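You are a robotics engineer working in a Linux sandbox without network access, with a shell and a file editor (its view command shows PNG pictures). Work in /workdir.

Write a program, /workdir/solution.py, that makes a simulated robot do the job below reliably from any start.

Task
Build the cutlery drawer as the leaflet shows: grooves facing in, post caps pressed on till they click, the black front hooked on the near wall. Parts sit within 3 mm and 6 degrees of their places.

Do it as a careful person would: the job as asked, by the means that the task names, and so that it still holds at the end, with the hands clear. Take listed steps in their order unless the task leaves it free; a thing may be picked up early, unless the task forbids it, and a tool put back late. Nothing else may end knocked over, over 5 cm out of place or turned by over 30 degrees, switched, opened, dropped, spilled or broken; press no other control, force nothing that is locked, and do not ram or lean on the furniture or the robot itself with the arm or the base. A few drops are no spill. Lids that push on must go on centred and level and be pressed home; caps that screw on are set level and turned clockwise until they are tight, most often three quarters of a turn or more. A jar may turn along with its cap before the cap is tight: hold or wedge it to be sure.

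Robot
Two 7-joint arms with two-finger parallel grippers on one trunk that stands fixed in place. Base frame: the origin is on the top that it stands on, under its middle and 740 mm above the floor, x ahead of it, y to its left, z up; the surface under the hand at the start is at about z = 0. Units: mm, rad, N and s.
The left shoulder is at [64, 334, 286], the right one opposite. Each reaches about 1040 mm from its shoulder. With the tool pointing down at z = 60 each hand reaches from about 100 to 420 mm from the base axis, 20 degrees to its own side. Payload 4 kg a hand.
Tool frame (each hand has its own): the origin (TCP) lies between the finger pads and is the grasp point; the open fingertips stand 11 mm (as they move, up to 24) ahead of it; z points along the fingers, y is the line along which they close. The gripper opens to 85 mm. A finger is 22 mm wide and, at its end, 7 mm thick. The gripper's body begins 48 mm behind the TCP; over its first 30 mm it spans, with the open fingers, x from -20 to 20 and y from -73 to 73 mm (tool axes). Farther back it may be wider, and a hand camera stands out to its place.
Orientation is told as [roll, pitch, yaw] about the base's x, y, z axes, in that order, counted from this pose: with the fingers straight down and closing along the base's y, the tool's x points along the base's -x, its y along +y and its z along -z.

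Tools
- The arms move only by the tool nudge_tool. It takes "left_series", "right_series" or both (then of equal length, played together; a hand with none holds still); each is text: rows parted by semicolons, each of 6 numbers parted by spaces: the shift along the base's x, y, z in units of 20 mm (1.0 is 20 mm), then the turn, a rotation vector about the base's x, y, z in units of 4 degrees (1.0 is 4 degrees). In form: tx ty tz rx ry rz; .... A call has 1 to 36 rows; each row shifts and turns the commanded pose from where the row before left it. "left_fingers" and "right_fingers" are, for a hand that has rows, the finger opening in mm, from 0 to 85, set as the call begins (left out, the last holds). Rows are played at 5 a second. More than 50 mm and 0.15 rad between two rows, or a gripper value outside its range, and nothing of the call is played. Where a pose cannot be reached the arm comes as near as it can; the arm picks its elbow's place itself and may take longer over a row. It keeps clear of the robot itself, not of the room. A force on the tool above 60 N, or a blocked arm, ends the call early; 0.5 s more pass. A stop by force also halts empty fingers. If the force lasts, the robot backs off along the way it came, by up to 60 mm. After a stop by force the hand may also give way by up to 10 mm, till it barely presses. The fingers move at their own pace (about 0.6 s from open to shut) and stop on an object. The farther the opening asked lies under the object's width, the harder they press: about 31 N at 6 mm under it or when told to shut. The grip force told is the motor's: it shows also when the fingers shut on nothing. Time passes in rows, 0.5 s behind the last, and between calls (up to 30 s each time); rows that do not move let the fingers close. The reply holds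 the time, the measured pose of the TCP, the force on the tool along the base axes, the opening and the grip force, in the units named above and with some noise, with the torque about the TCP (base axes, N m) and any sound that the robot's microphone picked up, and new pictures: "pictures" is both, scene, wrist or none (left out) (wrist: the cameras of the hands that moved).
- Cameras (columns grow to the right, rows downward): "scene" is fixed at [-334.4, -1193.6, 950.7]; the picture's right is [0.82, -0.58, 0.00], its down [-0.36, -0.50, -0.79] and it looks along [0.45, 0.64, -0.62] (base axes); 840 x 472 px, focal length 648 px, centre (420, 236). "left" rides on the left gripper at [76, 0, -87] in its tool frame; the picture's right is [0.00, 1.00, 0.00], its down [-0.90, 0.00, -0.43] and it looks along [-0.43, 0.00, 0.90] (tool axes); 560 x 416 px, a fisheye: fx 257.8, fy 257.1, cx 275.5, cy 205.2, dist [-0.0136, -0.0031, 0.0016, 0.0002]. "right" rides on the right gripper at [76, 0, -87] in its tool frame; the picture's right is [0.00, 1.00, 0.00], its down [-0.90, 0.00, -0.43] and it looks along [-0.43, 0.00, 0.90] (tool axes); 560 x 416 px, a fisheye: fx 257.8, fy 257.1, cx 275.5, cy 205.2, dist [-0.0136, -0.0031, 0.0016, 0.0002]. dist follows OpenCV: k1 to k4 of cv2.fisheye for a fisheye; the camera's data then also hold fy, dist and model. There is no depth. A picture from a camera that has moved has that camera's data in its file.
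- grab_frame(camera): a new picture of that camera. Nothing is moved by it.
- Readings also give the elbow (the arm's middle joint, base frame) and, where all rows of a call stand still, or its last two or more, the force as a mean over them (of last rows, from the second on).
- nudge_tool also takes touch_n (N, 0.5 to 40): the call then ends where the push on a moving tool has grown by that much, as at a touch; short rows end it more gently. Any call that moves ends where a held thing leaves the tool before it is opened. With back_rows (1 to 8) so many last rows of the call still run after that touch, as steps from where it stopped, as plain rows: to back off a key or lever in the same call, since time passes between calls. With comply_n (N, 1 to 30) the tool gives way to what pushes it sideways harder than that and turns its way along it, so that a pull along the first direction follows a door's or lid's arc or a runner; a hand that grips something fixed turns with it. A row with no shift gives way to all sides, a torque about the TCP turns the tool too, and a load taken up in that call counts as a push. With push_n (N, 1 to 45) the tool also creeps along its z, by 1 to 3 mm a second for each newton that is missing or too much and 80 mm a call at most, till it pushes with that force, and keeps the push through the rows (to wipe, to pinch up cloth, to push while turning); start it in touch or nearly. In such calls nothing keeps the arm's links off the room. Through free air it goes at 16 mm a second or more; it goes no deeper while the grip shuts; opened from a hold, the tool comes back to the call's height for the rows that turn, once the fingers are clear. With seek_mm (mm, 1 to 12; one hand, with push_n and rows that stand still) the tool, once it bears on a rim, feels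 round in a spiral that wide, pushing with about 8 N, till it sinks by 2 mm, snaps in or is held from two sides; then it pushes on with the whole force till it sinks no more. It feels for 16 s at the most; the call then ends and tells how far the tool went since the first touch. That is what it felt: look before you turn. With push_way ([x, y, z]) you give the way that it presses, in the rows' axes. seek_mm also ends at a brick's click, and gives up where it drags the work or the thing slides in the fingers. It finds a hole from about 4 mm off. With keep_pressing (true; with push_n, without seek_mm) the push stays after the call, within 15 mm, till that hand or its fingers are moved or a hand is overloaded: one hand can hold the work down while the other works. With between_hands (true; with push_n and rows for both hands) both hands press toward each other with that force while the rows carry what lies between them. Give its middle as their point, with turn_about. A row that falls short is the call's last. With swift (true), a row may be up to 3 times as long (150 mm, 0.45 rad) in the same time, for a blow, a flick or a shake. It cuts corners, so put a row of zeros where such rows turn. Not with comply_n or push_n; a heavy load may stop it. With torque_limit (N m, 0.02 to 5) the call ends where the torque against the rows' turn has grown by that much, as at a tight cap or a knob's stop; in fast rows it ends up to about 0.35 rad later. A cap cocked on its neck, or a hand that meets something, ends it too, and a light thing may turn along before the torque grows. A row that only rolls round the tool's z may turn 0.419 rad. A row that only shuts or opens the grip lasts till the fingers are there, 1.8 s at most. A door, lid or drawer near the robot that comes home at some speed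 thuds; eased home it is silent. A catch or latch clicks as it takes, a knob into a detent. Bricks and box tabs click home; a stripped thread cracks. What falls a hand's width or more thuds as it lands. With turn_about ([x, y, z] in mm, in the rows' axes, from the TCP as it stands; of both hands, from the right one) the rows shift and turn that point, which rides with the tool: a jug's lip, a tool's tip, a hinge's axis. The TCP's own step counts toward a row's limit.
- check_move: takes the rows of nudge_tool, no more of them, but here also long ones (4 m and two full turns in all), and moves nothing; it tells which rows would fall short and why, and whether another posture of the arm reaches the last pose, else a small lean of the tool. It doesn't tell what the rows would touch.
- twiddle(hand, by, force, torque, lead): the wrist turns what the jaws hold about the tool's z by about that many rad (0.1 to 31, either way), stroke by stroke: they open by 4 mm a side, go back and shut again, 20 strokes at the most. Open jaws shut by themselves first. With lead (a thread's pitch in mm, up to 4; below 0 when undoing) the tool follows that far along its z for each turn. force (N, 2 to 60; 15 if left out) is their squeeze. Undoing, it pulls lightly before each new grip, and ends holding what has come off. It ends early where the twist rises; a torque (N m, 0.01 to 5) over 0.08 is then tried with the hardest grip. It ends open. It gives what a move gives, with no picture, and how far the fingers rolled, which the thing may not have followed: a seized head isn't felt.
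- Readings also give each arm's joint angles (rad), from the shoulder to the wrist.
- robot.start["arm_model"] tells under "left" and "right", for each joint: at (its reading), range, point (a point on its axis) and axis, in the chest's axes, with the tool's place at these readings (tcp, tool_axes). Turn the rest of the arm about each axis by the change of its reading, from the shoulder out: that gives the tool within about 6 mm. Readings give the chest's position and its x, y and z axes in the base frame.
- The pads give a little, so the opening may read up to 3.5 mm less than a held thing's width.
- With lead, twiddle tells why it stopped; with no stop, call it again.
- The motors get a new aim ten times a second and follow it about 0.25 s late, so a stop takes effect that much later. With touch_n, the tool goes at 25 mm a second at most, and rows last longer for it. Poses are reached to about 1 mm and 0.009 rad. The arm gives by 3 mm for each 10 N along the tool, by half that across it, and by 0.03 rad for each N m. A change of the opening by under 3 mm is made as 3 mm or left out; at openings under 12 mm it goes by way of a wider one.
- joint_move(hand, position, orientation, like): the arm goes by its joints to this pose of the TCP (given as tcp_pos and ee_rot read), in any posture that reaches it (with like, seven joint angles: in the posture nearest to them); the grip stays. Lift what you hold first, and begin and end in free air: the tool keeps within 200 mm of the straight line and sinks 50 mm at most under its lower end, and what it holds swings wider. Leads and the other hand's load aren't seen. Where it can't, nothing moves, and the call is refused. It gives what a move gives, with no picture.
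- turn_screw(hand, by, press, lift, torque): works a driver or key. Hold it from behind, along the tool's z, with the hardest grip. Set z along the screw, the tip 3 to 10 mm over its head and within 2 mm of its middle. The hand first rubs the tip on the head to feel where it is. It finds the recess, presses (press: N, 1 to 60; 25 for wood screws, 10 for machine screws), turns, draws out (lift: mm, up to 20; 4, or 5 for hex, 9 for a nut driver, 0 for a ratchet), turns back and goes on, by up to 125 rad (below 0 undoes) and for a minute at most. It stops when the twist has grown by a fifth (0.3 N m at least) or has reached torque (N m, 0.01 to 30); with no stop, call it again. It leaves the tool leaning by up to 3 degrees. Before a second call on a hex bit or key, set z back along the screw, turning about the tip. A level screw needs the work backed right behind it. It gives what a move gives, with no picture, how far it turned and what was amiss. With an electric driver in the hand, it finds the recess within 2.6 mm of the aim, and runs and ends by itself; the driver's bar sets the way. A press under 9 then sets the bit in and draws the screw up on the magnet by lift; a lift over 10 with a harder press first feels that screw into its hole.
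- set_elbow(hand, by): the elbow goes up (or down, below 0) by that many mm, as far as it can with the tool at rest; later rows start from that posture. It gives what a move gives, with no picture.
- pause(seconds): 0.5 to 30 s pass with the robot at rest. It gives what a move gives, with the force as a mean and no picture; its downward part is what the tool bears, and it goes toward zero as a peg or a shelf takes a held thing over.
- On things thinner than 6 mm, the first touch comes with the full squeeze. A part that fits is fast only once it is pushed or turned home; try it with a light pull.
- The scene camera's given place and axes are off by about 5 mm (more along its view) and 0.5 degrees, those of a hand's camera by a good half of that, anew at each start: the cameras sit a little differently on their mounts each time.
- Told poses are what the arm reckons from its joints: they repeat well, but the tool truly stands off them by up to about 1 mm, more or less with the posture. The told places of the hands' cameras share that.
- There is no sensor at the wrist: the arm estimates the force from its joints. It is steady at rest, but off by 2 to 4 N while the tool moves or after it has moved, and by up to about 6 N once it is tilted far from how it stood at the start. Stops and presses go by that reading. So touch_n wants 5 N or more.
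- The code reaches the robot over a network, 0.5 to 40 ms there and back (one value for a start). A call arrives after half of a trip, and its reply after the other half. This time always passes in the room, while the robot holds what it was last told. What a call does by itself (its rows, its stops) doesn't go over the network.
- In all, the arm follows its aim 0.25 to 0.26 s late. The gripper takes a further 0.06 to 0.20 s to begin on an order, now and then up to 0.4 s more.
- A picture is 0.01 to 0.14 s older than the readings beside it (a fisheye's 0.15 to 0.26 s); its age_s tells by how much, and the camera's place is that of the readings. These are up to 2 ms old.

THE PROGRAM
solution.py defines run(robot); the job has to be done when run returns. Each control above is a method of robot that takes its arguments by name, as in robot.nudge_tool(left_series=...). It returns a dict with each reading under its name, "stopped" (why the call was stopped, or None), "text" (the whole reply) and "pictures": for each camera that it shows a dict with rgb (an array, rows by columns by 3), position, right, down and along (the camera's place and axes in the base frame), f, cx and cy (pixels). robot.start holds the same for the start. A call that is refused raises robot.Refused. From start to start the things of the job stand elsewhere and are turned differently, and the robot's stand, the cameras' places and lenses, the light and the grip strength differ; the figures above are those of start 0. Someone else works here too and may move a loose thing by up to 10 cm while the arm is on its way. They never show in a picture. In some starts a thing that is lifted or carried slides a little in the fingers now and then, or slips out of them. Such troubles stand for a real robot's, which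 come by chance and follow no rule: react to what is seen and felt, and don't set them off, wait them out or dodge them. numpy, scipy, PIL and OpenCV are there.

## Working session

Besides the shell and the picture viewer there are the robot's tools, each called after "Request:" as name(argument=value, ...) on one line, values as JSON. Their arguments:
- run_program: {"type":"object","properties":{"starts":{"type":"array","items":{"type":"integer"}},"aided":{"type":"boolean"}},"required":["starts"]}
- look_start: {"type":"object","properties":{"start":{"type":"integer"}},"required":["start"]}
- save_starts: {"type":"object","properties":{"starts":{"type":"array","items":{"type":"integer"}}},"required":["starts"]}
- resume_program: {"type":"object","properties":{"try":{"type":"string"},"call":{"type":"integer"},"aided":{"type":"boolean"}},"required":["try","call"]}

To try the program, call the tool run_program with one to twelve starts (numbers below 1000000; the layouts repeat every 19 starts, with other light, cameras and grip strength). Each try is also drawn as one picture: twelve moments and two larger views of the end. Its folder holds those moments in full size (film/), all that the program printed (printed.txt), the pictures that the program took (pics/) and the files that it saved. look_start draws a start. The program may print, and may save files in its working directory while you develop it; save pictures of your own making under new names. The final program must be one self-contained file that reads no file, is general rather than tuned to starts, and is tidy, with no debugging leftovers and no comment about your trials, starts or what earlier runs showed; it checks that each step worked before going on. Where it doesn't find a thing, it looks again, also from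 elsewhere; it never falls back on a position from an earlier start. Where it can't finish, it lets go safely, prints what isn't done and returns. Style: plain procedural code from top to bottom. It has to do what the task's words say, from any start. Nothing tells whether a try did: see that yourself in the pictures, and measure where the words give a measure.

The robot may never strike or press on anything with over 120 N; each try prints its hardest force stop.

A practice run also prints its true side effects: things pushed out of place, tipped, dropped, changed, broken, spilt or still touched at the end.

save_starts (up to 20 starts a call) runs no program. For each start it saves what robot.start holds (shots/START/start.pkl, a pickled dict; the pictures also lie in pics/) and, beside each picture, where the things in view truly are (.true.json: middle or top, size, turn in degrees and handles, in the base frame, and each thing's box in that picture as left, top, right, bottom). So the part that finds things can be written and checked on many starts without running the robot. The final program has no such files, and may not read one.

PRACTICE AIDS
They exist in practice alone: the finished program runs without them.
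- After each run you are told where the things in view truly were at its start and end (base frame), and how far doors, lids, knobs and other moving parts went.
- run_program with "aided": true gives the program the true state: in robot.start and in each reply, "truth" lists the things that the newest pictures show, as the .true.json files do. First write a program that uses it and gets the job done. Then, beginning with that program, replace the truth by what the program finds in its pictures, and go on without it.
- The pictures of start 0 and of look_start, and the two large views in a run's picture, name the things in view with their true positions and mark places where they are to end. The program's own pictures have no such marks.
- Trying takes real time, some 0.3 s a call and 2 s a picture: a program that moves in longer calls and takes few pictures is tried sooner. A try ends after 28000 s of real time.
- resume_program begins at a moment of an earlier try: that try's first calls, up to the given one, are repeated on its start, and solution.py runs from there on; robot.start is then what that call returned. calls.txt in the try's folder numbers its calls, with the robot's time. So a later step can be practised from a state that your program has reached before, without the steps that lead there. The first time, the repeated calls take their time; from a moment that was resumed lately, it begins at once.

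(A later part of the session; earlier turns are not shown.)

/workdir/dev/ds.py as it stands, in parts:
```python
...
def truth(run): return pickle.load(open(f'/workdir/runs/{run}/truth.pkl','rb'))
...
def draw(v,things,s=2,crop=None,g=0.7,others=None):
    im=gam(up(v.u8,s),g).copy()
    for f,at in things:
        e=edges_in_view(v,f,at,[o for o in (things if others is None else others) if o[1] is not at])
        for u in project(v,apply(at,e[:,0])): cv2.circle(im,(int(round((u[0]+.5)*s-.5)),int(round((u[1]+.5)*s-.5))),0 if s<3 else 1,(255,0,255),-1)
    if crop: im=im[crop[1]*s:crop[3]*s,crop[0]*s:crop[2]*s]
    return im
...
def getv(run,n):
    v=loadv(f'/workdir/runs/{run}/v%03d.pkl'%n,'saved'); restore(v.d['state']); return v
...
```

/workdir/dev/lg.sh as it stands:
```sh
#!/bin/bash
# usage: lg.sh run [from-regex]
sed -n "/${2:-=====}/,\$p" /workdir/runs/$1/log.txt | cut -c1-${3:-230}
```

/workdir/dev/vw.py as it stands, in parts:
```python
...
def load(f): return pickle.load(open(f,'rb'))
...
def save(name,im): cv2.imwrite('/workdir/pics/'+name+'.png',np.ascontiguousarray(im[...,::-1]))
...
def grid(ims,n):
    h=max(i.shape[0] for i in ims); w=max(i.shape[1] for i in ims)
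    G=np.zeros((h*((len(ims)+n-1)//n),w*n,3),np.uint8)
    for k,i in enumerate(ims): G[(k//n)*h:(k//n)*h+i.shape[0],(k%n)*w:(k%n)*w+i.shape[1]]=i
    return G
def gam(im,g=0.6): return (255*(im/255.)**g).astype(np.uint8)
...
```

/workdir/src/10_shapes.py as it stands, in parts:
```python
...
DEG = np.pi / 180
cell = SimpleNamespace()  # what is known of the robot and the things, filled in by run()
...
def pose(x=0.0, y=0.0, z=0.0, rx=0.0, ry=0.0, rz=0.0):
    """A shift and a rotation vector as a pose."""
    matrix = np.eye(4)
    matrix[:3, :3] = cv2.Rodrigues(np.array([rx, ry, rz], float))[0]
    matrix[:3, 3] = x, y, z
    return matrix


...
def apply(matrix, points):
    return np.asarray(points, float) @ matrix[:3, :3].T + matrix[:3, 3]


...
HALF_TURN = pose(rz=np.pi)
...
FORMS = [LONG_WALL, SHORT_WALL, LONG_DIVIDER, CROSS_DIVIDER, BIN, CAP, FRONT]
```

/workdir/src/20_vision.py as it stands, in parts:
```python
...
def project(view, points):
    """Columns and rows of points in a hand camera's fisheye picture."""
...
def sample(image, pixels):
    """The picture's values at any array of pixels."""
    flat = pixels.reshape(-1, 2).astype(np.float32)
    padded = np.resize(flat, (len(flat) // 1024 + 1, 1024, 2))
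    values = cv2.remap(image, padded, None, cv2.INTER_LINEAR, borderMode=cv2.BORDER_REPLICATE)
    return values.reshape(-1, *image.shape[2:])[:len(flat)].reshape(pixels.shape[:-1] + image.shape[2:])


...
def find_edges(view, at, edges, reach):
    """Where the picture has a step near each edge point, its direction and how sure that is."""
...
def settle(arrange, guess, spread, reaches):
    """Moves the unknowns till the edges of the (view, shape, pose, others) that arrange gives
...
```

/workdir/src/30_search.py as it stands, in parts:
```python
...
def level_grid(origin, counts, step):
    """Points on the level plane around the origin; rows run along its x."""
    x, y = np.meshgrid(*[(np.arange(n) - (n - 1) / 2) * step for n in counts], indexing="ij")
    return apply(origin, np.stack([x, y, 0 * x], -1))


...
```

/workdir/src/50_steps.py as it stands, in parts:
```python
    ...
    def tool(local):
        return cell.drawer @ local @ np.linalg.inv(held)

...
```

View /workdir/pics/a.png

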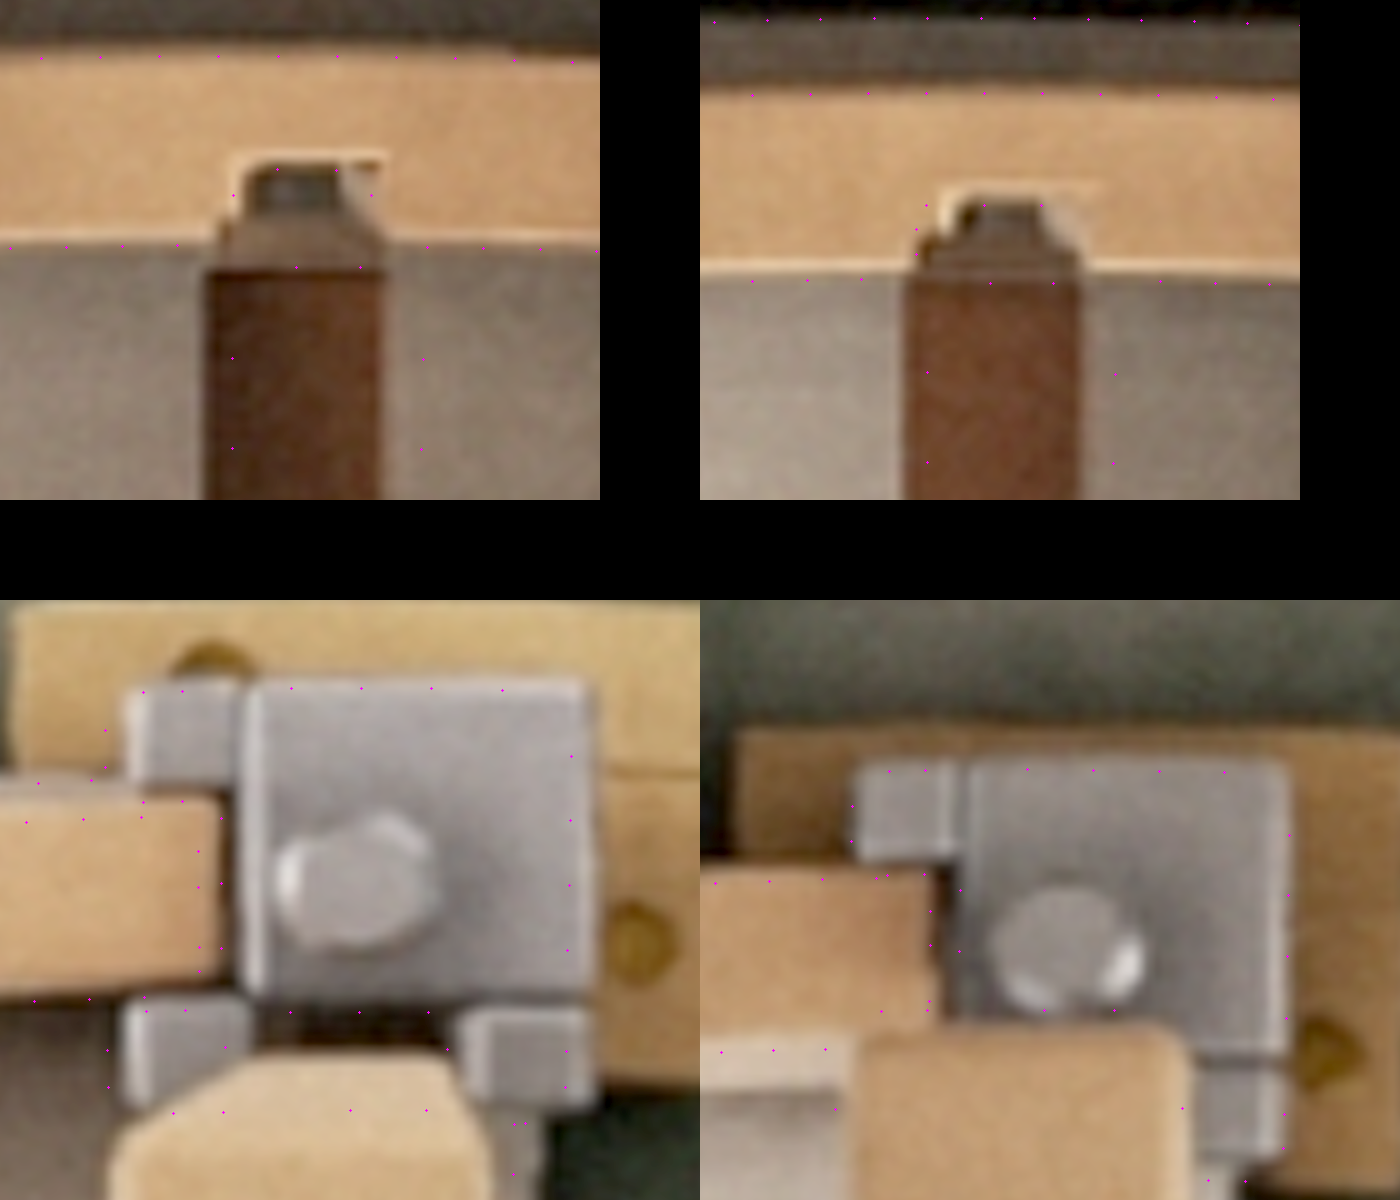

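```bash
cd /workdir && python - <<'E'
import pickle
T=pickle.load(open('runs/009_start1/truth.pkl','rb'))
print(T.keys())
seen=set()
for t in T['things']:
    if t['name'] not in seen: seen.add(t['name']); print(t)
E
ls runs/011_start1 | head -70 | tr '\n' ' '; ls runs; cat runs/011_start1/calls.txt | sed -n 1,6p | cut -c1-200; dev/lg.sh 011_start16 | grep -E "^(=====|# (held|seated|pre))" | cut -c1-120
```

```text
dict_keys(['D', 'things'])
{'name': 'long drawer wall', 'centre': [340.0, 495.0, 34.0], 'size': [245.0, 10.0, 60.0], 'yaw': -90.0, 'tilt': 0, 'foot_top_z': [4.0, 64.0]}
{'name': 'short drawer wall', 'centre': [310.0, -30.0, 34.0], 'size': [165.0, 10.0, 60.0], 'yaw': 180.0, 'tilt': 0, 'foot_top_z': [4.0, 64.0]}
{'name': 'drawer bin', 'centre': [274.0, -301.0, 28.0], 'size': [55.0, 79.0, 56.0], 'yaw': 138.0, 'tilt': 0, 'foot_top_z': [0.0, 56.0]}
{'name': 'long divider', 'centre': [450.0, 495.0, 25.0], 'size': [257.0, 6.0, 42.0], 'yaw': -90.0, 'tilt': 0, 'foot_top_z': [4.0, 46.0]}
{'name': 'cross divider', 'centre': [310.0, -118.0, 25.0], 'size': [177.0, 6.0, 42.0], 'yaw': 0.0, 'tilt': 0, 'foot_top_z': [4.0, 46.0]}
{'name': 'hook-on drawer front', 'centre': [262.0, 495.0, 44.0], 'size': [284.0, 65.0, 80.0], 'yaw': -90.0, 'tilt': 0, 'foot_top_z': [4.0, 84.0]}
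{'name': 'post cap', 'centre': [219.0, 272.0, 8.0], 'size': [24.0, 24.0, 15.0], 'yaw': -124.0, 'tilt': 0, 'foot_top_z': [0.0, 15.0]}
{'name': 'drawer bottom', 'centre': [390.0, 170.0, 40.0], 'size': [284.0, 204.0, 80.0], 'yaw': -90.0, 'tilt': 0, 'foot_top_z': [0.0, 80.0]}
{'name': 'trim bell', 'centre': [250.0, 825.0, 17.0], 'size': [52.0, 52.0, 34.0], 'yaw': -90.0, 'tilt': 0, 'foot_top_z': [0.0, 34.0]}
calls.txt film film.png log.txt pics printed.txt s00.pkl s01.pkl s02.pkl s03.pkl s04.pkl s05.pkl s06.pkl s07.pkl s08.pkl solution.py v001.pkl v002.pkl v003.pkl v004.pkl v005.pkl v006.pkl v007.pkl v008.pkl v009.pkl v010.pkl v011.pkl v012.pkl v013.pkl v014.pkl v015.pkl v016.pkl v017.pkl v018.pkl v019.pkl v020.pkl v021.pkl v022.pkl v023.pkl v024.pkl v025.pkl v026.pkl v027.pkl v028.pkl v029.pkl v030.pkl v031.pkl v032.pkl v033.pkl v034.pkl v035.pkl v036.pkl v037.pkl v038.pkl v039.pkl 002_start1
003_start0
004_start3
005_start3
006_start1
007_start0
007_start5
008_start1
009_start1
009_start12
009_start15
009_start16
009_start17
009_start2
009_start4
009_start7
010_start0
010_start1
010_start16
011_start0
011_start1
011_start16
1 0.7 s nudge_tool
2 1.6 s nudge_tool
3 7.4 s nudge_tool
4 7.4 s grab_frame
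5 13.1 s nudge_tool
6 13.1 s grab_frame
===== 0 long wall 56.0
# pre long wall left [504.43 517.27   0.36   0.     0.     1.6 ] [ -0.     0.   -54.3   -0.     0.    -3.14]
# held [-0.27 -0.72  0.22] [-0.   -0.09 -0.01] 111 0.8
# seated -0.07
===== 1 long wall 94.9
# pre long wall left [339.88 494.75   4.41   0.     0.     1.57] [ -0.     0.   -54.3   -0.     0.    -3.14]
# held [-1.12  1.13  2.13] [ 0.   -0.05  0.12] 108 0.94
# seated -0.02
===== 2 short wall 122.7
# pre short wall left [310.56 -29.9    4.36   0.     0.    -0.  ] [ -0.     0.   -54.3   -0.     0.    -3.14]
# held [ 1.08  0.78 -0.65] [ 0.   -0.02  0.04] 86 0.93
# seated 0.11
===== 3 short wall 156.8
# pre short wall left [310.71 -73.98   4.39   0.     0.     0.  ] [  0.    0.  -54.3   0.    0.    0. ]
# held [ 0.02  0.33 -0.6 ] [ 0.   -0.27  0.18] 90 0.94
# seated -0.29
===== 4 long divider 180.9
# pre long divider left [449.74 494.44   4.09   0.     0.     1.57] [  0.     0.   -42.26   0.     0.     0.  ]
# held [ 0.01  1.34 -0.58] [ 0.   -0.41  0.16] 106 0.94
# seated -0.11
===== 5 cross divider 206.3
# pre cross divider left [ 311.08 -118.12    3.96    0.      0.     -0.  ] [ 20.     0.   -42.26   0.     0.     0.  ]
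# held [-0.99  0.59  0.32] [ 0.   -0.04  0.25] 63 0.48
# seated -0.87
===== 6 cross divider 238.3
# pre cross divider left [ 312.53 -161.37    4.09    0.      0.     -0.  ] [ 20.     0.   -42.26   0.     0.     0.  ]
# held [1.5  0.55 0.15] [-0.   -0.01  0.  ] 75 0.85
# seated 17.44
===== 7 cross divider 269.5
# pre cross divider left [ 311.52 -205.98    4.04    0.      0.     -0.  ] [-20.     0.   -42.26   0.     0.     0.  ]
# held [-4.72  0.48  0.94] [-0.   -0.17 -0.06] 83 0.71
# seated -1.44
===== 8 bin 302.1
# pre bin left [463.99 -96.91  -1.48  -0.    -0.    -2.9 ] [  0.     0.   -63.67   0.     0.     0.  ]
```

```bash
cd /workdir && dev/lg.sh 011_start0 "===== 8" 190 | grep -vE "^# room|view" | sed -n 1,200p | awk '/===== 1[0-4]/{c=1} c' | cut -c1-260 | head -70
```

```text
===== 10 post cap 452.0
  455.2 r 10 to [ 240.  -600.1  330. ] err [-0.5 -1.   0. ] [-0.4 -0.3 -0.1] F [-0.5, 1.0, -1.8] M [-0.02, -0.17, 0.07] w 70.7  
  460.0 l 21 to [ 180.  -134.4   95.9] err [-0.4  0.3 -0.7] [ 0.1 -0.3  0.1] F [-1.2, 1.2, 1.3] M [-0.25, -0.09, 0.12] w 45.5  
# near 0.66 0.49
# near 0.29 0.27
  465.6 l 21 to [240.  599.9 330. ] err [ 0.5 -1.1  0.3] [-0.2 -0.1 -0.1] F [-2.5, 1.4, 2.0] M [-0.16, -0.29, 0.24] w 45.5  
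  469.5 r 14 to [162.4 -71.7 230. ] err [ 1.1  0.6 -0.6] [-0.3  0.  -0.4] F [-2.0, -0.9, -1.7] M [0.24, -0.32, 0.03] w 84.7  
  471.4 r 4 to [ 162.4 -161.7  230. ] err [ 0.7 -0.1  0.1] [-0.2 -0.1  0.1] F [-0.6, 1.8, -1.1] M [-0.11, -0.16, 0.06] w 84.7  
  476.1 r 18 to [ 240.  -600.1  330. ] err [-0.6 -0.8 -0.1] [0.  0.2 0.2] F [-0.1, 1.0, -0.8] M [-0.04, -0.07, 0.05] w 84.7  
  481.6 l 21 to [ 183.2 -136.9   95.9] err [ 0.5  0.2 -0. ] [ 0.  -0.2  0.1] F [-1.3, 1.3, 0.3] M [-0.27, -0.04, 0.12] w 45.5  
# near 0.66 0.54
# near 0.29 0.43
  487.1 l 21 to [240.  599.9 330. ] err [0.8 0.9 0.7] [-0.3 -0.1 -0.1] F [-0.2, 0.9, -1.1] M [-0.18, 0.17, 0.01] w 45.5  
  490.5 r 14 to [165.5 -74.2 230. ] err [-0.2  0.1 -1.2] [ 0.   0.2 -0.1] F [0.4, 0.2, -1.2] M [0.12, 0.05, -0.01] w 84.7  
  491.9 r 4 to [ 165.5 -164.2  230. ] err [-0.1  0.7  0.2] [ 0.3  0.3 -0.2] F [-1.2, 1.2, -3.1] M [-0.04, -0.11, 0.02] w 84.7  
  496.8 r 18 to [ 240.  -600.1  330. ] err [-0.2  0.   0.6] [-0.2 -0.  -0.1] F [0.0, 0.9, -0.5] M [0.06, 0.1, -0.09] w 84.7  
  502.1 l 21 to [ 183.3 -135.4   95.8] err [-0.2  0.6 -0.2] [-0.1 -0.2  0. ] F [-0.6, 2.0, -0.6] M [-0.31, 0.09, 0.0] w 45.5  
# near 0.68 0.62
# pre post cap left [ 182.8  -134.74   -0.05    0.      0.      0.  ] [ -0.     0.   -26.87   0.     0.    -0.79]
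  503.7 l 3 to [ 182.8 -134.7   42.8] err [0.5 0.2 0.6] [-0.1 -0.2  0. ] F [-2.7, 1.2, 0.9] M [-0.41, -0.19, 0.11] w 40.3  
  505.1 l 4 to [ 182.8 -134.7   26.8] err [ 0.5  0.8 -0. ] [-0.1 -0.2  0. ] F [-0.8, 1.0, 3.6] M [-0.32, 0.05, 0.01] w 40.3 {'touch_n': 7} 
  506.8 l 3 to [ 182.8 -134.7   26.8] err [ 0.5  0.9 -0.1] [ 0.  -0.2  0. ] F [-0.7, 0.9, 3.6] M [-0.33, 0.06, 0.02] w 23.3  
  508.5 l 6 to [ 182.8 -134.7  126.8] err [0.6 0.5 0.8] [ 0.  -0.2  0. ] F [-1.1, 1.1, 2.6] M [-0.27, -0.08, 0.1] w 23.3  
  510.6 l 8 to [ 432.8 -150.6  122.3] err [0.8 1.4 0.1] [ 0.1  0.1 -0.2] F [-3.0, -0.5, 0.7] M [-0.05, -0.37, 0.06] w 23.3  
# held [ 0.84 -0.78  0.05] [0.01 0.02 0.  ] 40 0.52
# drawer [-3.15  1.51 -0.92] [-0.08 -0.07 -0.52] 482 0.48
  511.9 l 3 to [ 431.2 -150.8  109.4] err [-0.3 -0.1  0.1] [ 0.2  0.2 -0.2] F [-0.8, 1.4, 2.1] M [-0.34, -0.05, 0.13] w 23.3 {'touch_n': 12} 
  512.6 l 1 to [ 431.2 -150.8  109.4] err [-0.1 -0.3  0.6] [ 0.1  0.1 -0.2] F [-0.9, 1.5, 2.1] M [-0.36, -0.06, 0.14] w 23.3  
# at rim 80 [-0.305 -0.19   0.648  0.002  0.001 -0.004]
  515.9 l 14 to [ 431.2 -150.8  103.9] err [0.5 0.3 1.7] [ 0.2 -0.1 -0.2] F [-4.0, 5.9, 4.8] M [-0.34, -0.04, 0.13] w 23.3  
# wiggled 0.8 -1.75 [ 0.13 -0.17 -0.21]
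  519.3 l 14 to [ 431.2 -150.8  103.9] err [0.3 0.3 1.8] [ 0.2 -0.1 -0.2] F [-1.1, 3.4, 3.4] M [-0.06, 0.17, 0.27] w 23.3  
# wiggled 1.3 -1.65 [ 0.13 -0.17 -0.21]
  522.6 l 14 to [ 431.2 -150.8  103.9] err [0.5 0.6 1.5] [ 0.2 -0.1 -0.2] F [-2.5, 4.4, 3.6] M [-0.12, 0.01, 0.21] w 23.3  
# wiggled 2.0 -1.95 [ 0.13 -0.17 -0.21]
  523.3 l 1 to [ 431.2 -150.8  103.4] err [0.6 0.6 2. ] [ 0.2 -0.1 -0.2] F [-2.4, 4.4, 3.5] M [-0.15, 0.01, 0.22] w 23.3 {'touch_n': 12} 
  525.2 l 7 to [ 431.3 -150.8   90.4] err [-0.7 -1.1 10.3] [-0.2 -0.2 -0.2] F [-6.1, 8.0, 16.7] M [-0.45, -0.05, 0.19] w 23.3 {'touch_n': 35} 
# seated 1.34
  526.3 l 3 to [ 431.2 -150.8   99.4] err [-0.1 -0.3  0. ] [-0.1 -0.2 -0.3] F [-0.9, 1.4, -0.6] M [-0.34, 0.02, 0.04] w 40.0  
  527.5 l 3 to [ 431.2 -150.8  139.4] err [ 0.5 -0.3  0.9] [-0.2 -0.3 -0.3] F [-1.3, 2.0, -0.7] M [-0.31, 0.02, 0.03] w 40.0  
  528.4 l 2 to [ 431.2 -150.8  168.4] err [-0.4 -0.3  0.8] [ 0.1  0.1 -0.3] F [-2.0, 2.3, 0.9] M [-0.31, 0.04, 0.07] w 45.1  
# drawer [-0.21  0.14 -0.9 ] [-0.05 -0.1   0.37] 1069 0.51
# built [ 0.01  0.63 -0.31] [ 0.   -0.01 -0.  ] 41 0.46 0.43
===== 11 post cap 528.4
  533.5 l 20 to [240.  599.9 330. ] err [-0.5 -0.1  0.2] [-0.1 -0.1 -0.3] F [1.0, 0.6, 1.7] M [-0.36, 0.31, 0.16] w 45.1  
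  535.8 r 9 to [ 167.5 -425.4   98.2] err [-0.   0.9  0.7] [ 0.1 -0.2  0. ] F [-1.1, 0.1, -0.3] M [0.24, -0.21, -0.08] w 44.8  
# near 0.58 0.84
# pre post cap right [ 157.19 -422.56   -0.03    0.      0.     -0.  ] [  8.41   4.85 -29.28   0.11  -0.41   0.52]
  537.3 r 3 to [ 165.6 -427.4   45.2] err [-0.4  0.7  0.5] [ 0.1 -0.1  0. ] F [-0.2, 0.1, -0.5] M [0.05, -0.09, 0.14] w 40.0  
  538.6 r 4 to [ 165.6 -427.4   29.2] err [ 0.  -0.7 -0. ] [ 0.1 -0.2  0. ] F [-0.3, 0.9, 0.8] M [-0.06, -0.1, -0.05] w 40.0 {'touch_n': 7} 
  540.5 r 3 to [ 165.6 -427.4   29.2] err [ 0.  -0.7 -0. ] [ 0.1 -0.2  0. ] F [-0.2, 0.9, 1.0] M [-0.06, -0.09, -0.05] w 23.7  
  542.2 r 6 to [ 165.6 -427.4  129.2] err [ 0.2 -0.4  0.3] [-0.1 -0.1 -0. ] F [-1.9, 0.8, -2.4] M [0.14, -0.23, -0.11] w 23.7  
  545.1 r 12 to [ 428.2 -420.   123.9] err [ 0.9 -0.3  0.7] [0.1 0.1 0. ] F [-1.0, 1.2, -0.7] M [-0.04, -0.18, 0.01] w 23.7  
# held [-1.27  0.19  0.08] [-0.  0.  0.] 42 0.45
# drawer [ 2.09 -0.06  0.26] [0.13 0.03 0.04] 1217 0.55
  546.4 r 3 to [ 430.7 -421.5  111.3] err [-0.3  0.1 -0.3] [-0.2  0.1  0. ] F [-0.5, 0.8, 1.5] M [-0.2, -0.08, 0.13] w 23.7 {'touch_n': 12} 
  547.1 r 1 to [ 430.7 -421.5  111.3] err [-0.3  0.2 -0.3] [-0.2  0.1  0. ] F [-0.5, 0.8, 1.6] M [-0.2, -0.08, 0.13] w 23.7  
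# at rim 80 [-0.244 -0.232 -0.367 -0.003 -0.001  0.   ]
  550.5 r 14 to [ 430.7 -421.5  105.8] err [-0.1 -0.1  0.4] [-0.2  0.1  0. ] F [-1.1, -0.6, 0.8] M [0.03, -0.3, 0.0] w 23.7  
# wiggled 0.8 -3.17 [-0.19 -0.08  0.01]
  551.2 r 1 to [ 430.7 -421.5  105.3] err [-0.1 -0.1  0.8] [-0.2  0.1  0. ] F [-1.2, -0.5, 0.6] M [0.03, -0.29, 0.01] w 23.7 {'touch_n': 12} 
  553.1 r 7 to [ 430.7 -421.5   92.3] err [ 0.1 -0.5  9. ] [ 0.2 -0.1  0.1] F [-2.8, 0.5, 22.1] M [0.2, -0.17, 0.05] w 23.7 {'touch_n': 35} ['heard: snap']
# seated 0.01
  554.2 r 3 to [ 430.7 -421.5  101.3] err [-0.8  0.2 -0.2] [-0.2  0.2  0. ] F [0.5, 0.7, -1.2] M [0.1, 0.06, 0.12] w 40.0  
  555.3 r 3 to [ 430.7 -421.5  141.3] err [-0.6 -0.   0.2] [-0.3  0.1 -0. ] F [-0.6, -1.0, -2.2] M [0.3, -0.22, 0.03] w 40.0  
  556.3 r 2 to [ 430.7 -421.5  170.3] err [-0.5 -0.  -0. ] [-0.3  0.1 -0. ] F [-1.4, 1.4, -2.0] M [0.07, -0.22, -0.09] w 45.1  
# drawer [0.47 0.46 0.42] [ 0.08 -0.06  0.03] 1469 0.57
# built [ 0.95 -0.69 -1.68] [-0.01 -0.02 -0.  ] 41 0.9 0.89
===== 12 post cap 556.3
  559.1 r 9 to [ 240.  -600.1  330. ] err [-0.1 -0.2  0.6] [-0.2 -0.1 -0.1] F [0.1, 1.7, -0.8] M [-0.05, 0.03, -0.01] w 45.1  
```

```bash
cd /workdir && cat > /tmp/a.py <<'E'
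exec(open('dev/ds.py').read())
ims=[]
for run in ('011_start0','011_start1','011_start16'):
    for fn in sorted(glob.glob(f'runs/{run}/v*.pkl')):
        d=pickle.load(open(fn,'rb'))
        if d['tag']!='sight' or d['form'] in ('post cap','bin'): continue
        v=getv(run,int(fn[-7:-4])); f=[f for f in FORMS if f.name==v.d['form']][0]
        held=v.d['held']; 
        if held[0,0]<0: held=held@HALF_TURN
        P=level_grid(v.tool@held@pose(-held[0,3],0,f.size[2]),(1400,100),0.2)
        im=gam(sample(v.u8,project(v,P)),0.6).transpose(1,0,2).copy()
        for e in (-f.size[0]/2,f.size[0]/2):
            c=int(700+(e+held[0,3])/0.2); cv2.line(im,(c,0),(c,12),(255,0,255),1); cv2.line(im,(c,88),(c,99),(255,0,255),1)
        cv2.putText(im,f'{run[4:]} v{v.n}',(0,12),0,0.45,(255,255,0))
        ims.append(im[10:90] if 0 else im)
save('a',grid(ims[:16],1))
print(len(ims))
E
python /tmp/a.py
```

```text
24
```

View /workdir/pics/a.png

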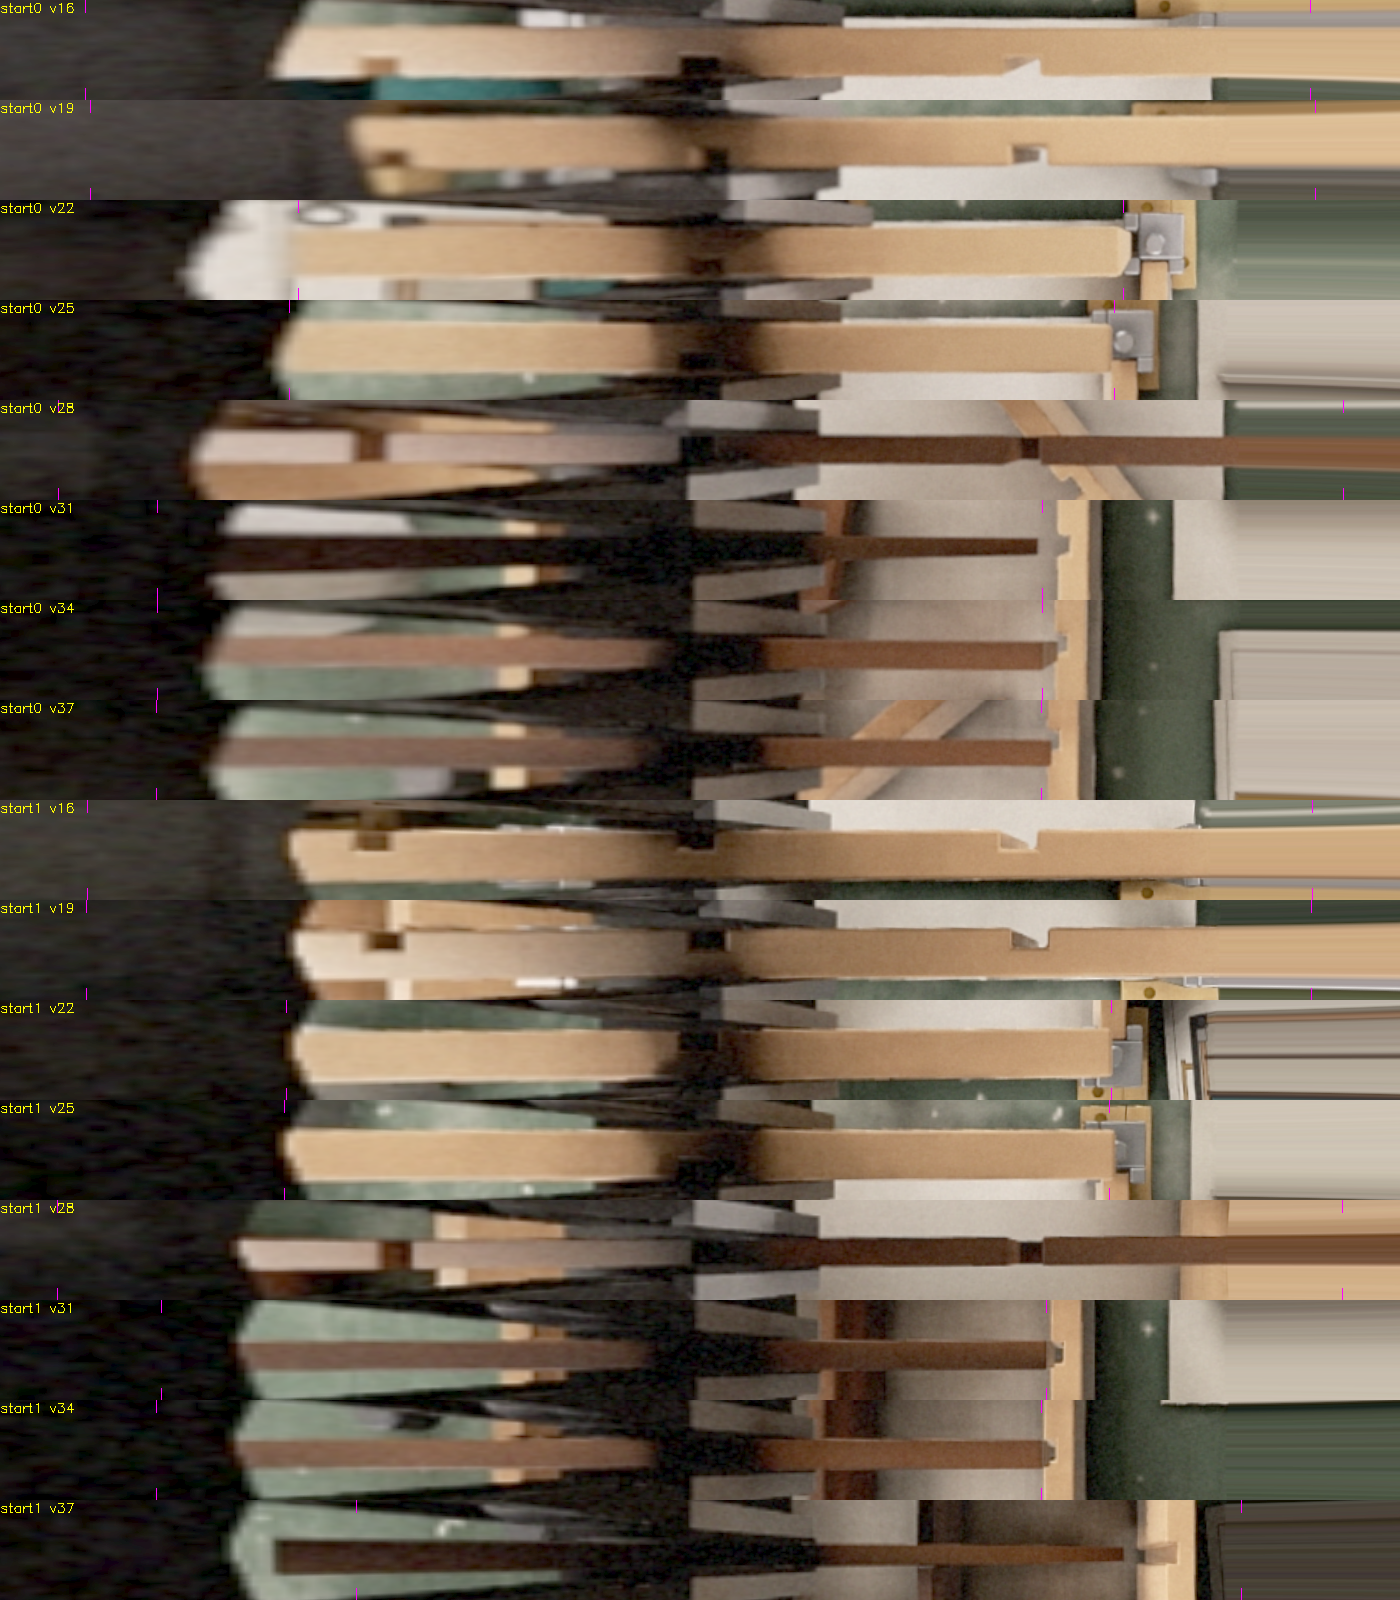

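```bash
cd /workdir && cat > /tmp/a.py <<'E'
exec(open('dev/ds.py').read())
import dataclasses
for run in ('011_start0','011_start1','011_start16'):
    for fn in sorted(glob.glob(f'runs/{run}/v*.pkl')):
        d=pickle.load(open(fn,'rb'))
        if d['tag']!='sight' or d['form'] in ('post cap','bin'): continue
        v=getv(run,int(fn[-7:-4])); f=[f for f in FORMS if f.name==v.d['form']][0]
        held=v.d['held']
        v.outline=v.outline[:1]*0+np.array([[-22,22,-42,42,-200,-56]])
        e=f.edges; m=(np.abs(e[:,1,0])>0.9)&(e[:,0,2]>f.size[2]-.1)&(np.abs(e[:,0,1])>f.size[1]/2-.1)
        xt=apply(held,e[:,0])[:,0]; m&=((xt>25)|((xt<-40)&(xt>-80)))
        g=dataclasses.replace(f,edges=e[m])
        val,ed,found=settle(lambda u:[(v,g,v.tool@pose(z=5)@pose(*u)@pose(z=-5)@held,())],np.zeros(6),(0,2,6,0,0.1,0.01),(6,4,3,2,1.5))
        h=pose(z=5)@pose(*val)@pose(z=-5)@held
        # widths in bands
        h0=pose(0,val[1],0,0,0,val[5])@held
        fo,ac,su=find_edges(v,v.tool@h0,g.edges,2.5); P=apply(v.tool@h0,g.edges[:,0]); n=g.edges[:,2]+g.edges[:,3]; n[:,2]=0
        d1=project(v,apply(v.tool@h0,g.edges[:,0]+n))-project(v,P); off=((fo-project(v,P))*ac).sum(1)/(d1*ac).sum(1)
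        xt=apply(held,g.edges[:,0])[:,0]
        w=[2*np.median(off[(xt>a)&(xt<b)]) if ((xt>a)&(xt<b)).any() else np.nan for a,b in ((-80,-40),(25,45),(45,68),(68,100))]
        print(run[4:],v.n,v.hand[0],f.name[:9].ljust(9),'y %.2f yaw %.2f'%(apply(h,[0,0,f.size[2]])[1]-apply(h,[0,0,f.size[2]])[0]*h[1,0]/h[0,0],np.degrees(np.arctan(h[1,0]/h[0,0]))),'dz %.1f pitch %.1f'%(val[2],val[4]/DEG),'found %.2f'%found.mean(),'dwidth',np.round(w,2))
E
python /tmp/a.py 2>&1 | grep -v Warn
```

```text
start0 16 r long wall y 0.39 yaw 0.47 dz -4.6 pitch 4.3 found 0.82 dwidth [0.11 0.47 1.16 0.25]
start0 19 l long wall y 0.73 yaw 0.08 dz -1.1 pitch -0.8 found 0.94 dwidth [ 0.34 -0.11  0.02  0.03]
start0 22 r short wal y 0.68 yaw 0.16 dz -0.1 pitch 4.0 found 0.94 dwidth [-0.42  0.54  0.58  0.52]
start0 25 r short wal y 0.56 yaw 0.23 dz -4.6 pitch 1.8 found 0.97 dwidth [0.42 0.69 0.92 0.77]
start0 28 r long divi y -0.19 yaw -0.01 dz 2.3 pitch 0.3 found 0.93 dwidth [-0.03 -0.2  -0.15 -0.07]
start0 31 r cross div y 0.50 yaw 1.41 dz -2.6 pitch -7.3 found 0.58 dwidth [ 1.   -0.03 -0.25   nan]
start0 34 r cross div y -0.01 yaw -0.22 dz 0.3 pitch -2.8 found 1.00 dwidth [ 0.45 -0.26 -0.23   nan]
start0 37 r cross div y -0.06 yaw 0.08 dz 5.4 pitch -4.1 found 0.91 dwidth [-0.01 -0.53 -0.65   nan]
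start1 16 l long wall y -0.84 yaw -0.06 dz -0.5 pitch -1.5 found 0.89 dwidth [ 0.24 -0.06 -0.14 -0.16]
start1 19 l long wall y -0.58 yaw 0.07 dz 0.4 pitch 3.1 found 0.92 dwidth [-0.56  0.4   0.36  0.42]
start1 22 l short wal y -1.09 yaw 0.02 dz 0.6 pitch -2.4 found 0.98 dwidth [ 0.27 -0.48 -0.19 -0.44]
start1 25 l short wal y -1.05 yaw 0.20 dz -0.8 pitch -1.4 found 1.00 dwidth [ 0.26 -0.03 -0.04 -0.12]
start1 28 l long divi y -0.34 yaw 0.12 dz 0.8 pitch -1.6 found 0.99 dwidth [ 0.03 -0.12 -0.03 -0.26]
start1 31 l cross div y -0.81 yaw -0.14 dz 4.3 pitch 0.6 found 1.00 dwidth [-0.48  0.2  -0.27   nan]
start1 34 l cross div y -0.86 yaw -0.16 dz 4.8 pitch 2.8 found 1.00 dwidth [-0.59  0.17 -0.23   nan]
start1 37 l cross div y -1.85 yaw -0.85 dz -3.1 pitch -5.6 found 0.58 dwidth [ 0.6  -0.33  0.07 -0.42]
start16 16 l long wall y -0.82 yaw 0.10 dz 0.2 pitch -2.8 found 0.96 dwidth [ 0.25 -0.37 -0.37 -0.35]
start16 19 l long wall y 0.99 yaw 0.06 dz 3.1 pitch 0.4 found 0.97 dwidth [-0.49 -0.35 -0.34 -0.3 ]
start16 22 l short wal y 0.45 yaw -0.01 dz -0.5 pitch -2.6 found 0.95 dwidth [ 0.42 -0.25 -0.18 -0.33]
start16 25 l short wal y 0.85 yaw 0.07 dz -1.0 pitch -1.3 found 1.00 dwidth [ 0.32 -0.   -0.02 -0.06]
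start16 28 l long divi y 1.21 yaw 0.23 dz 0.5 pitch -0.3 found 0.99 dwidth [-0.19  0.05 -0.11 -0.1 ]
start16 31 l cross div y 0.93 yaw -0.09 dz 4.1 pitch 1.4 found 0.93 dwidth [-0.53  0.17 -0.29   nan]
start16 34 l cross div y 0.61 yaw -0.06 dz 3.7 pitch 0.7 found 0.91 dwidth [-0.54  0.42 -0.26   nan]
start16 37 l cross div y 0.62 yaw 0.19 dz 5.0 pitch -7.7 found 0.92 dwidth [ 0.18 -0.61 -0.24 -1.13]
```

```bash
cd /workdir && dev/lg.sh 011_start0 "===== 13" 330 | grep -vE "^# room" | head -20; cat > /tmp/a.py <<'E'
exec(open('dev/ds.py').read())
ims=[]
run='011_start0'
for fn in sorted(glob.glob(f'runs/{run}/v*.pkl')):
    d=pickle.load(open(fn,'rb'))
    if d['form'] in ('post cap','bin') and d['tag'] in('pick_up','sight'):
        v=getv(run,int(fn[-7:-4])); f=[f for f in FORMS if f.name==v.d['form']][0]
        th=[(p.form,p.at) for p in cell.loose] if d['tag']=='pick_up' else [(f,v.tool@v.d['held'])]
        im=draw(v,th,2,crop=(150,130,410,350),g=0.6); im=im.copy(); cv2.putText(im,f'v{v.n} {d["tag"]}',(0,14),0,0.5,(255,255,0)); ims.append(im)
print(len(ims))
save('a',grid([ims[k] for k in (0,1,2,3,4,6,7,8,9,10,11,len(ims)-1)],4))
E
python /tmp/a.py
```

```text
===== 13 post cap 627.0
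  629.1 l 6 to [ 173.3 -262.2   97.9] err [ 0.6 -0.2 -0.4] [-0.3  0.2 -0.1] F [-2.4, 1.0, 1.9] M [-0.18, -0.3, 0.27] w 45.5  
  view 78 pick_up
# near 0.63 0.24
  634.8 l 24 to [240.  599.9 330. ] err [-0.7  0.7  0.7] [-0.3  0.   0. ] F [-1.0, 1.0, 1.1] M [-0.1, -0.06, 0.0] w 45.5  
  638.7 r 17 to [ 149.9 -202.8  230. ] err [0.2 0.2 0.1] [-0.  -0.2 -0.1] F [0.6, 0.6, -0.8] M [0.06, 0.05, 0.08] w 85.1  
  view 79 look_over
  640.9 r 8 to [ 197.1 -280.1  230. ] err [ 0.2  0.5 -0.1] [-0.1 -0.   0. ] F [-1.3, 2.0, -1.2] M [-0.13, -0.18, 0.05] w 85.1  
  view 80 look_over
  643.8 r 10 to [ 240.  -600.1  330. ] err [ 0.5  0.3 -0.6] [0.2 0.3 0.2] F [-1.0, 1.8, -0.9] M [-0.19, -0.11, 0.1] w 85.1  
  649.2 l 24 to [ 173.7 -261.2   98. ] err [ 0.4 -0.9 -0.1] [-0.  -0.2  0.3] F [-0.8, 2.4, 2.7] M [-0.31, -0.07, 0.25] w 45.5  
  view 81 pick_up
# near 0.63 0.89
# pre post cap left [ 169.66 -263.44   -0.05    0.      0.      0.  ] [  5.7   -3.29 -28.98  -0.07  -0.27  -0.52]
  650.6 l 3 to [ 175.4 -260.2   44.9] err [ 1.6 -1.7  6.2] [ 0.3 -1.5  0.4] F [0.3, -0.2, 11.0] M [0.3, -0.83, 0.13] w 40.3  
  651.8 l 5 to [ 175.4 -260.2   28.9] err [ 2.3 -3.9 21.6] [ 0.3 -2.5 -0. ] F [-1.1, 0.6, 1.0] M [-0.16, -0.22, 0.11] w 40.3 {'touch_n': 7} ["stopped in row 3 (left hand): the force on the tool changed by as much as was asked; the commanded pose now lies on the row's line"]
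  657.5 l 25 to [240.  599.9 330. ] err [-0.7  2.1 -1.1] [-0.3  0.5  0. ] F [-1.4, 0.8, 0.9] M [-0.27, 0.05, 0.03] w 40.3  
  658.4 r 2 to [ 240.  -600.1  330. ] err [ 0.6  0.8 -0.5] [0.1 0.2 0.1] F [-1.0, 2.0, -1.1] M [-0.21, -0.12, 0.08] w 85.1  
20
```

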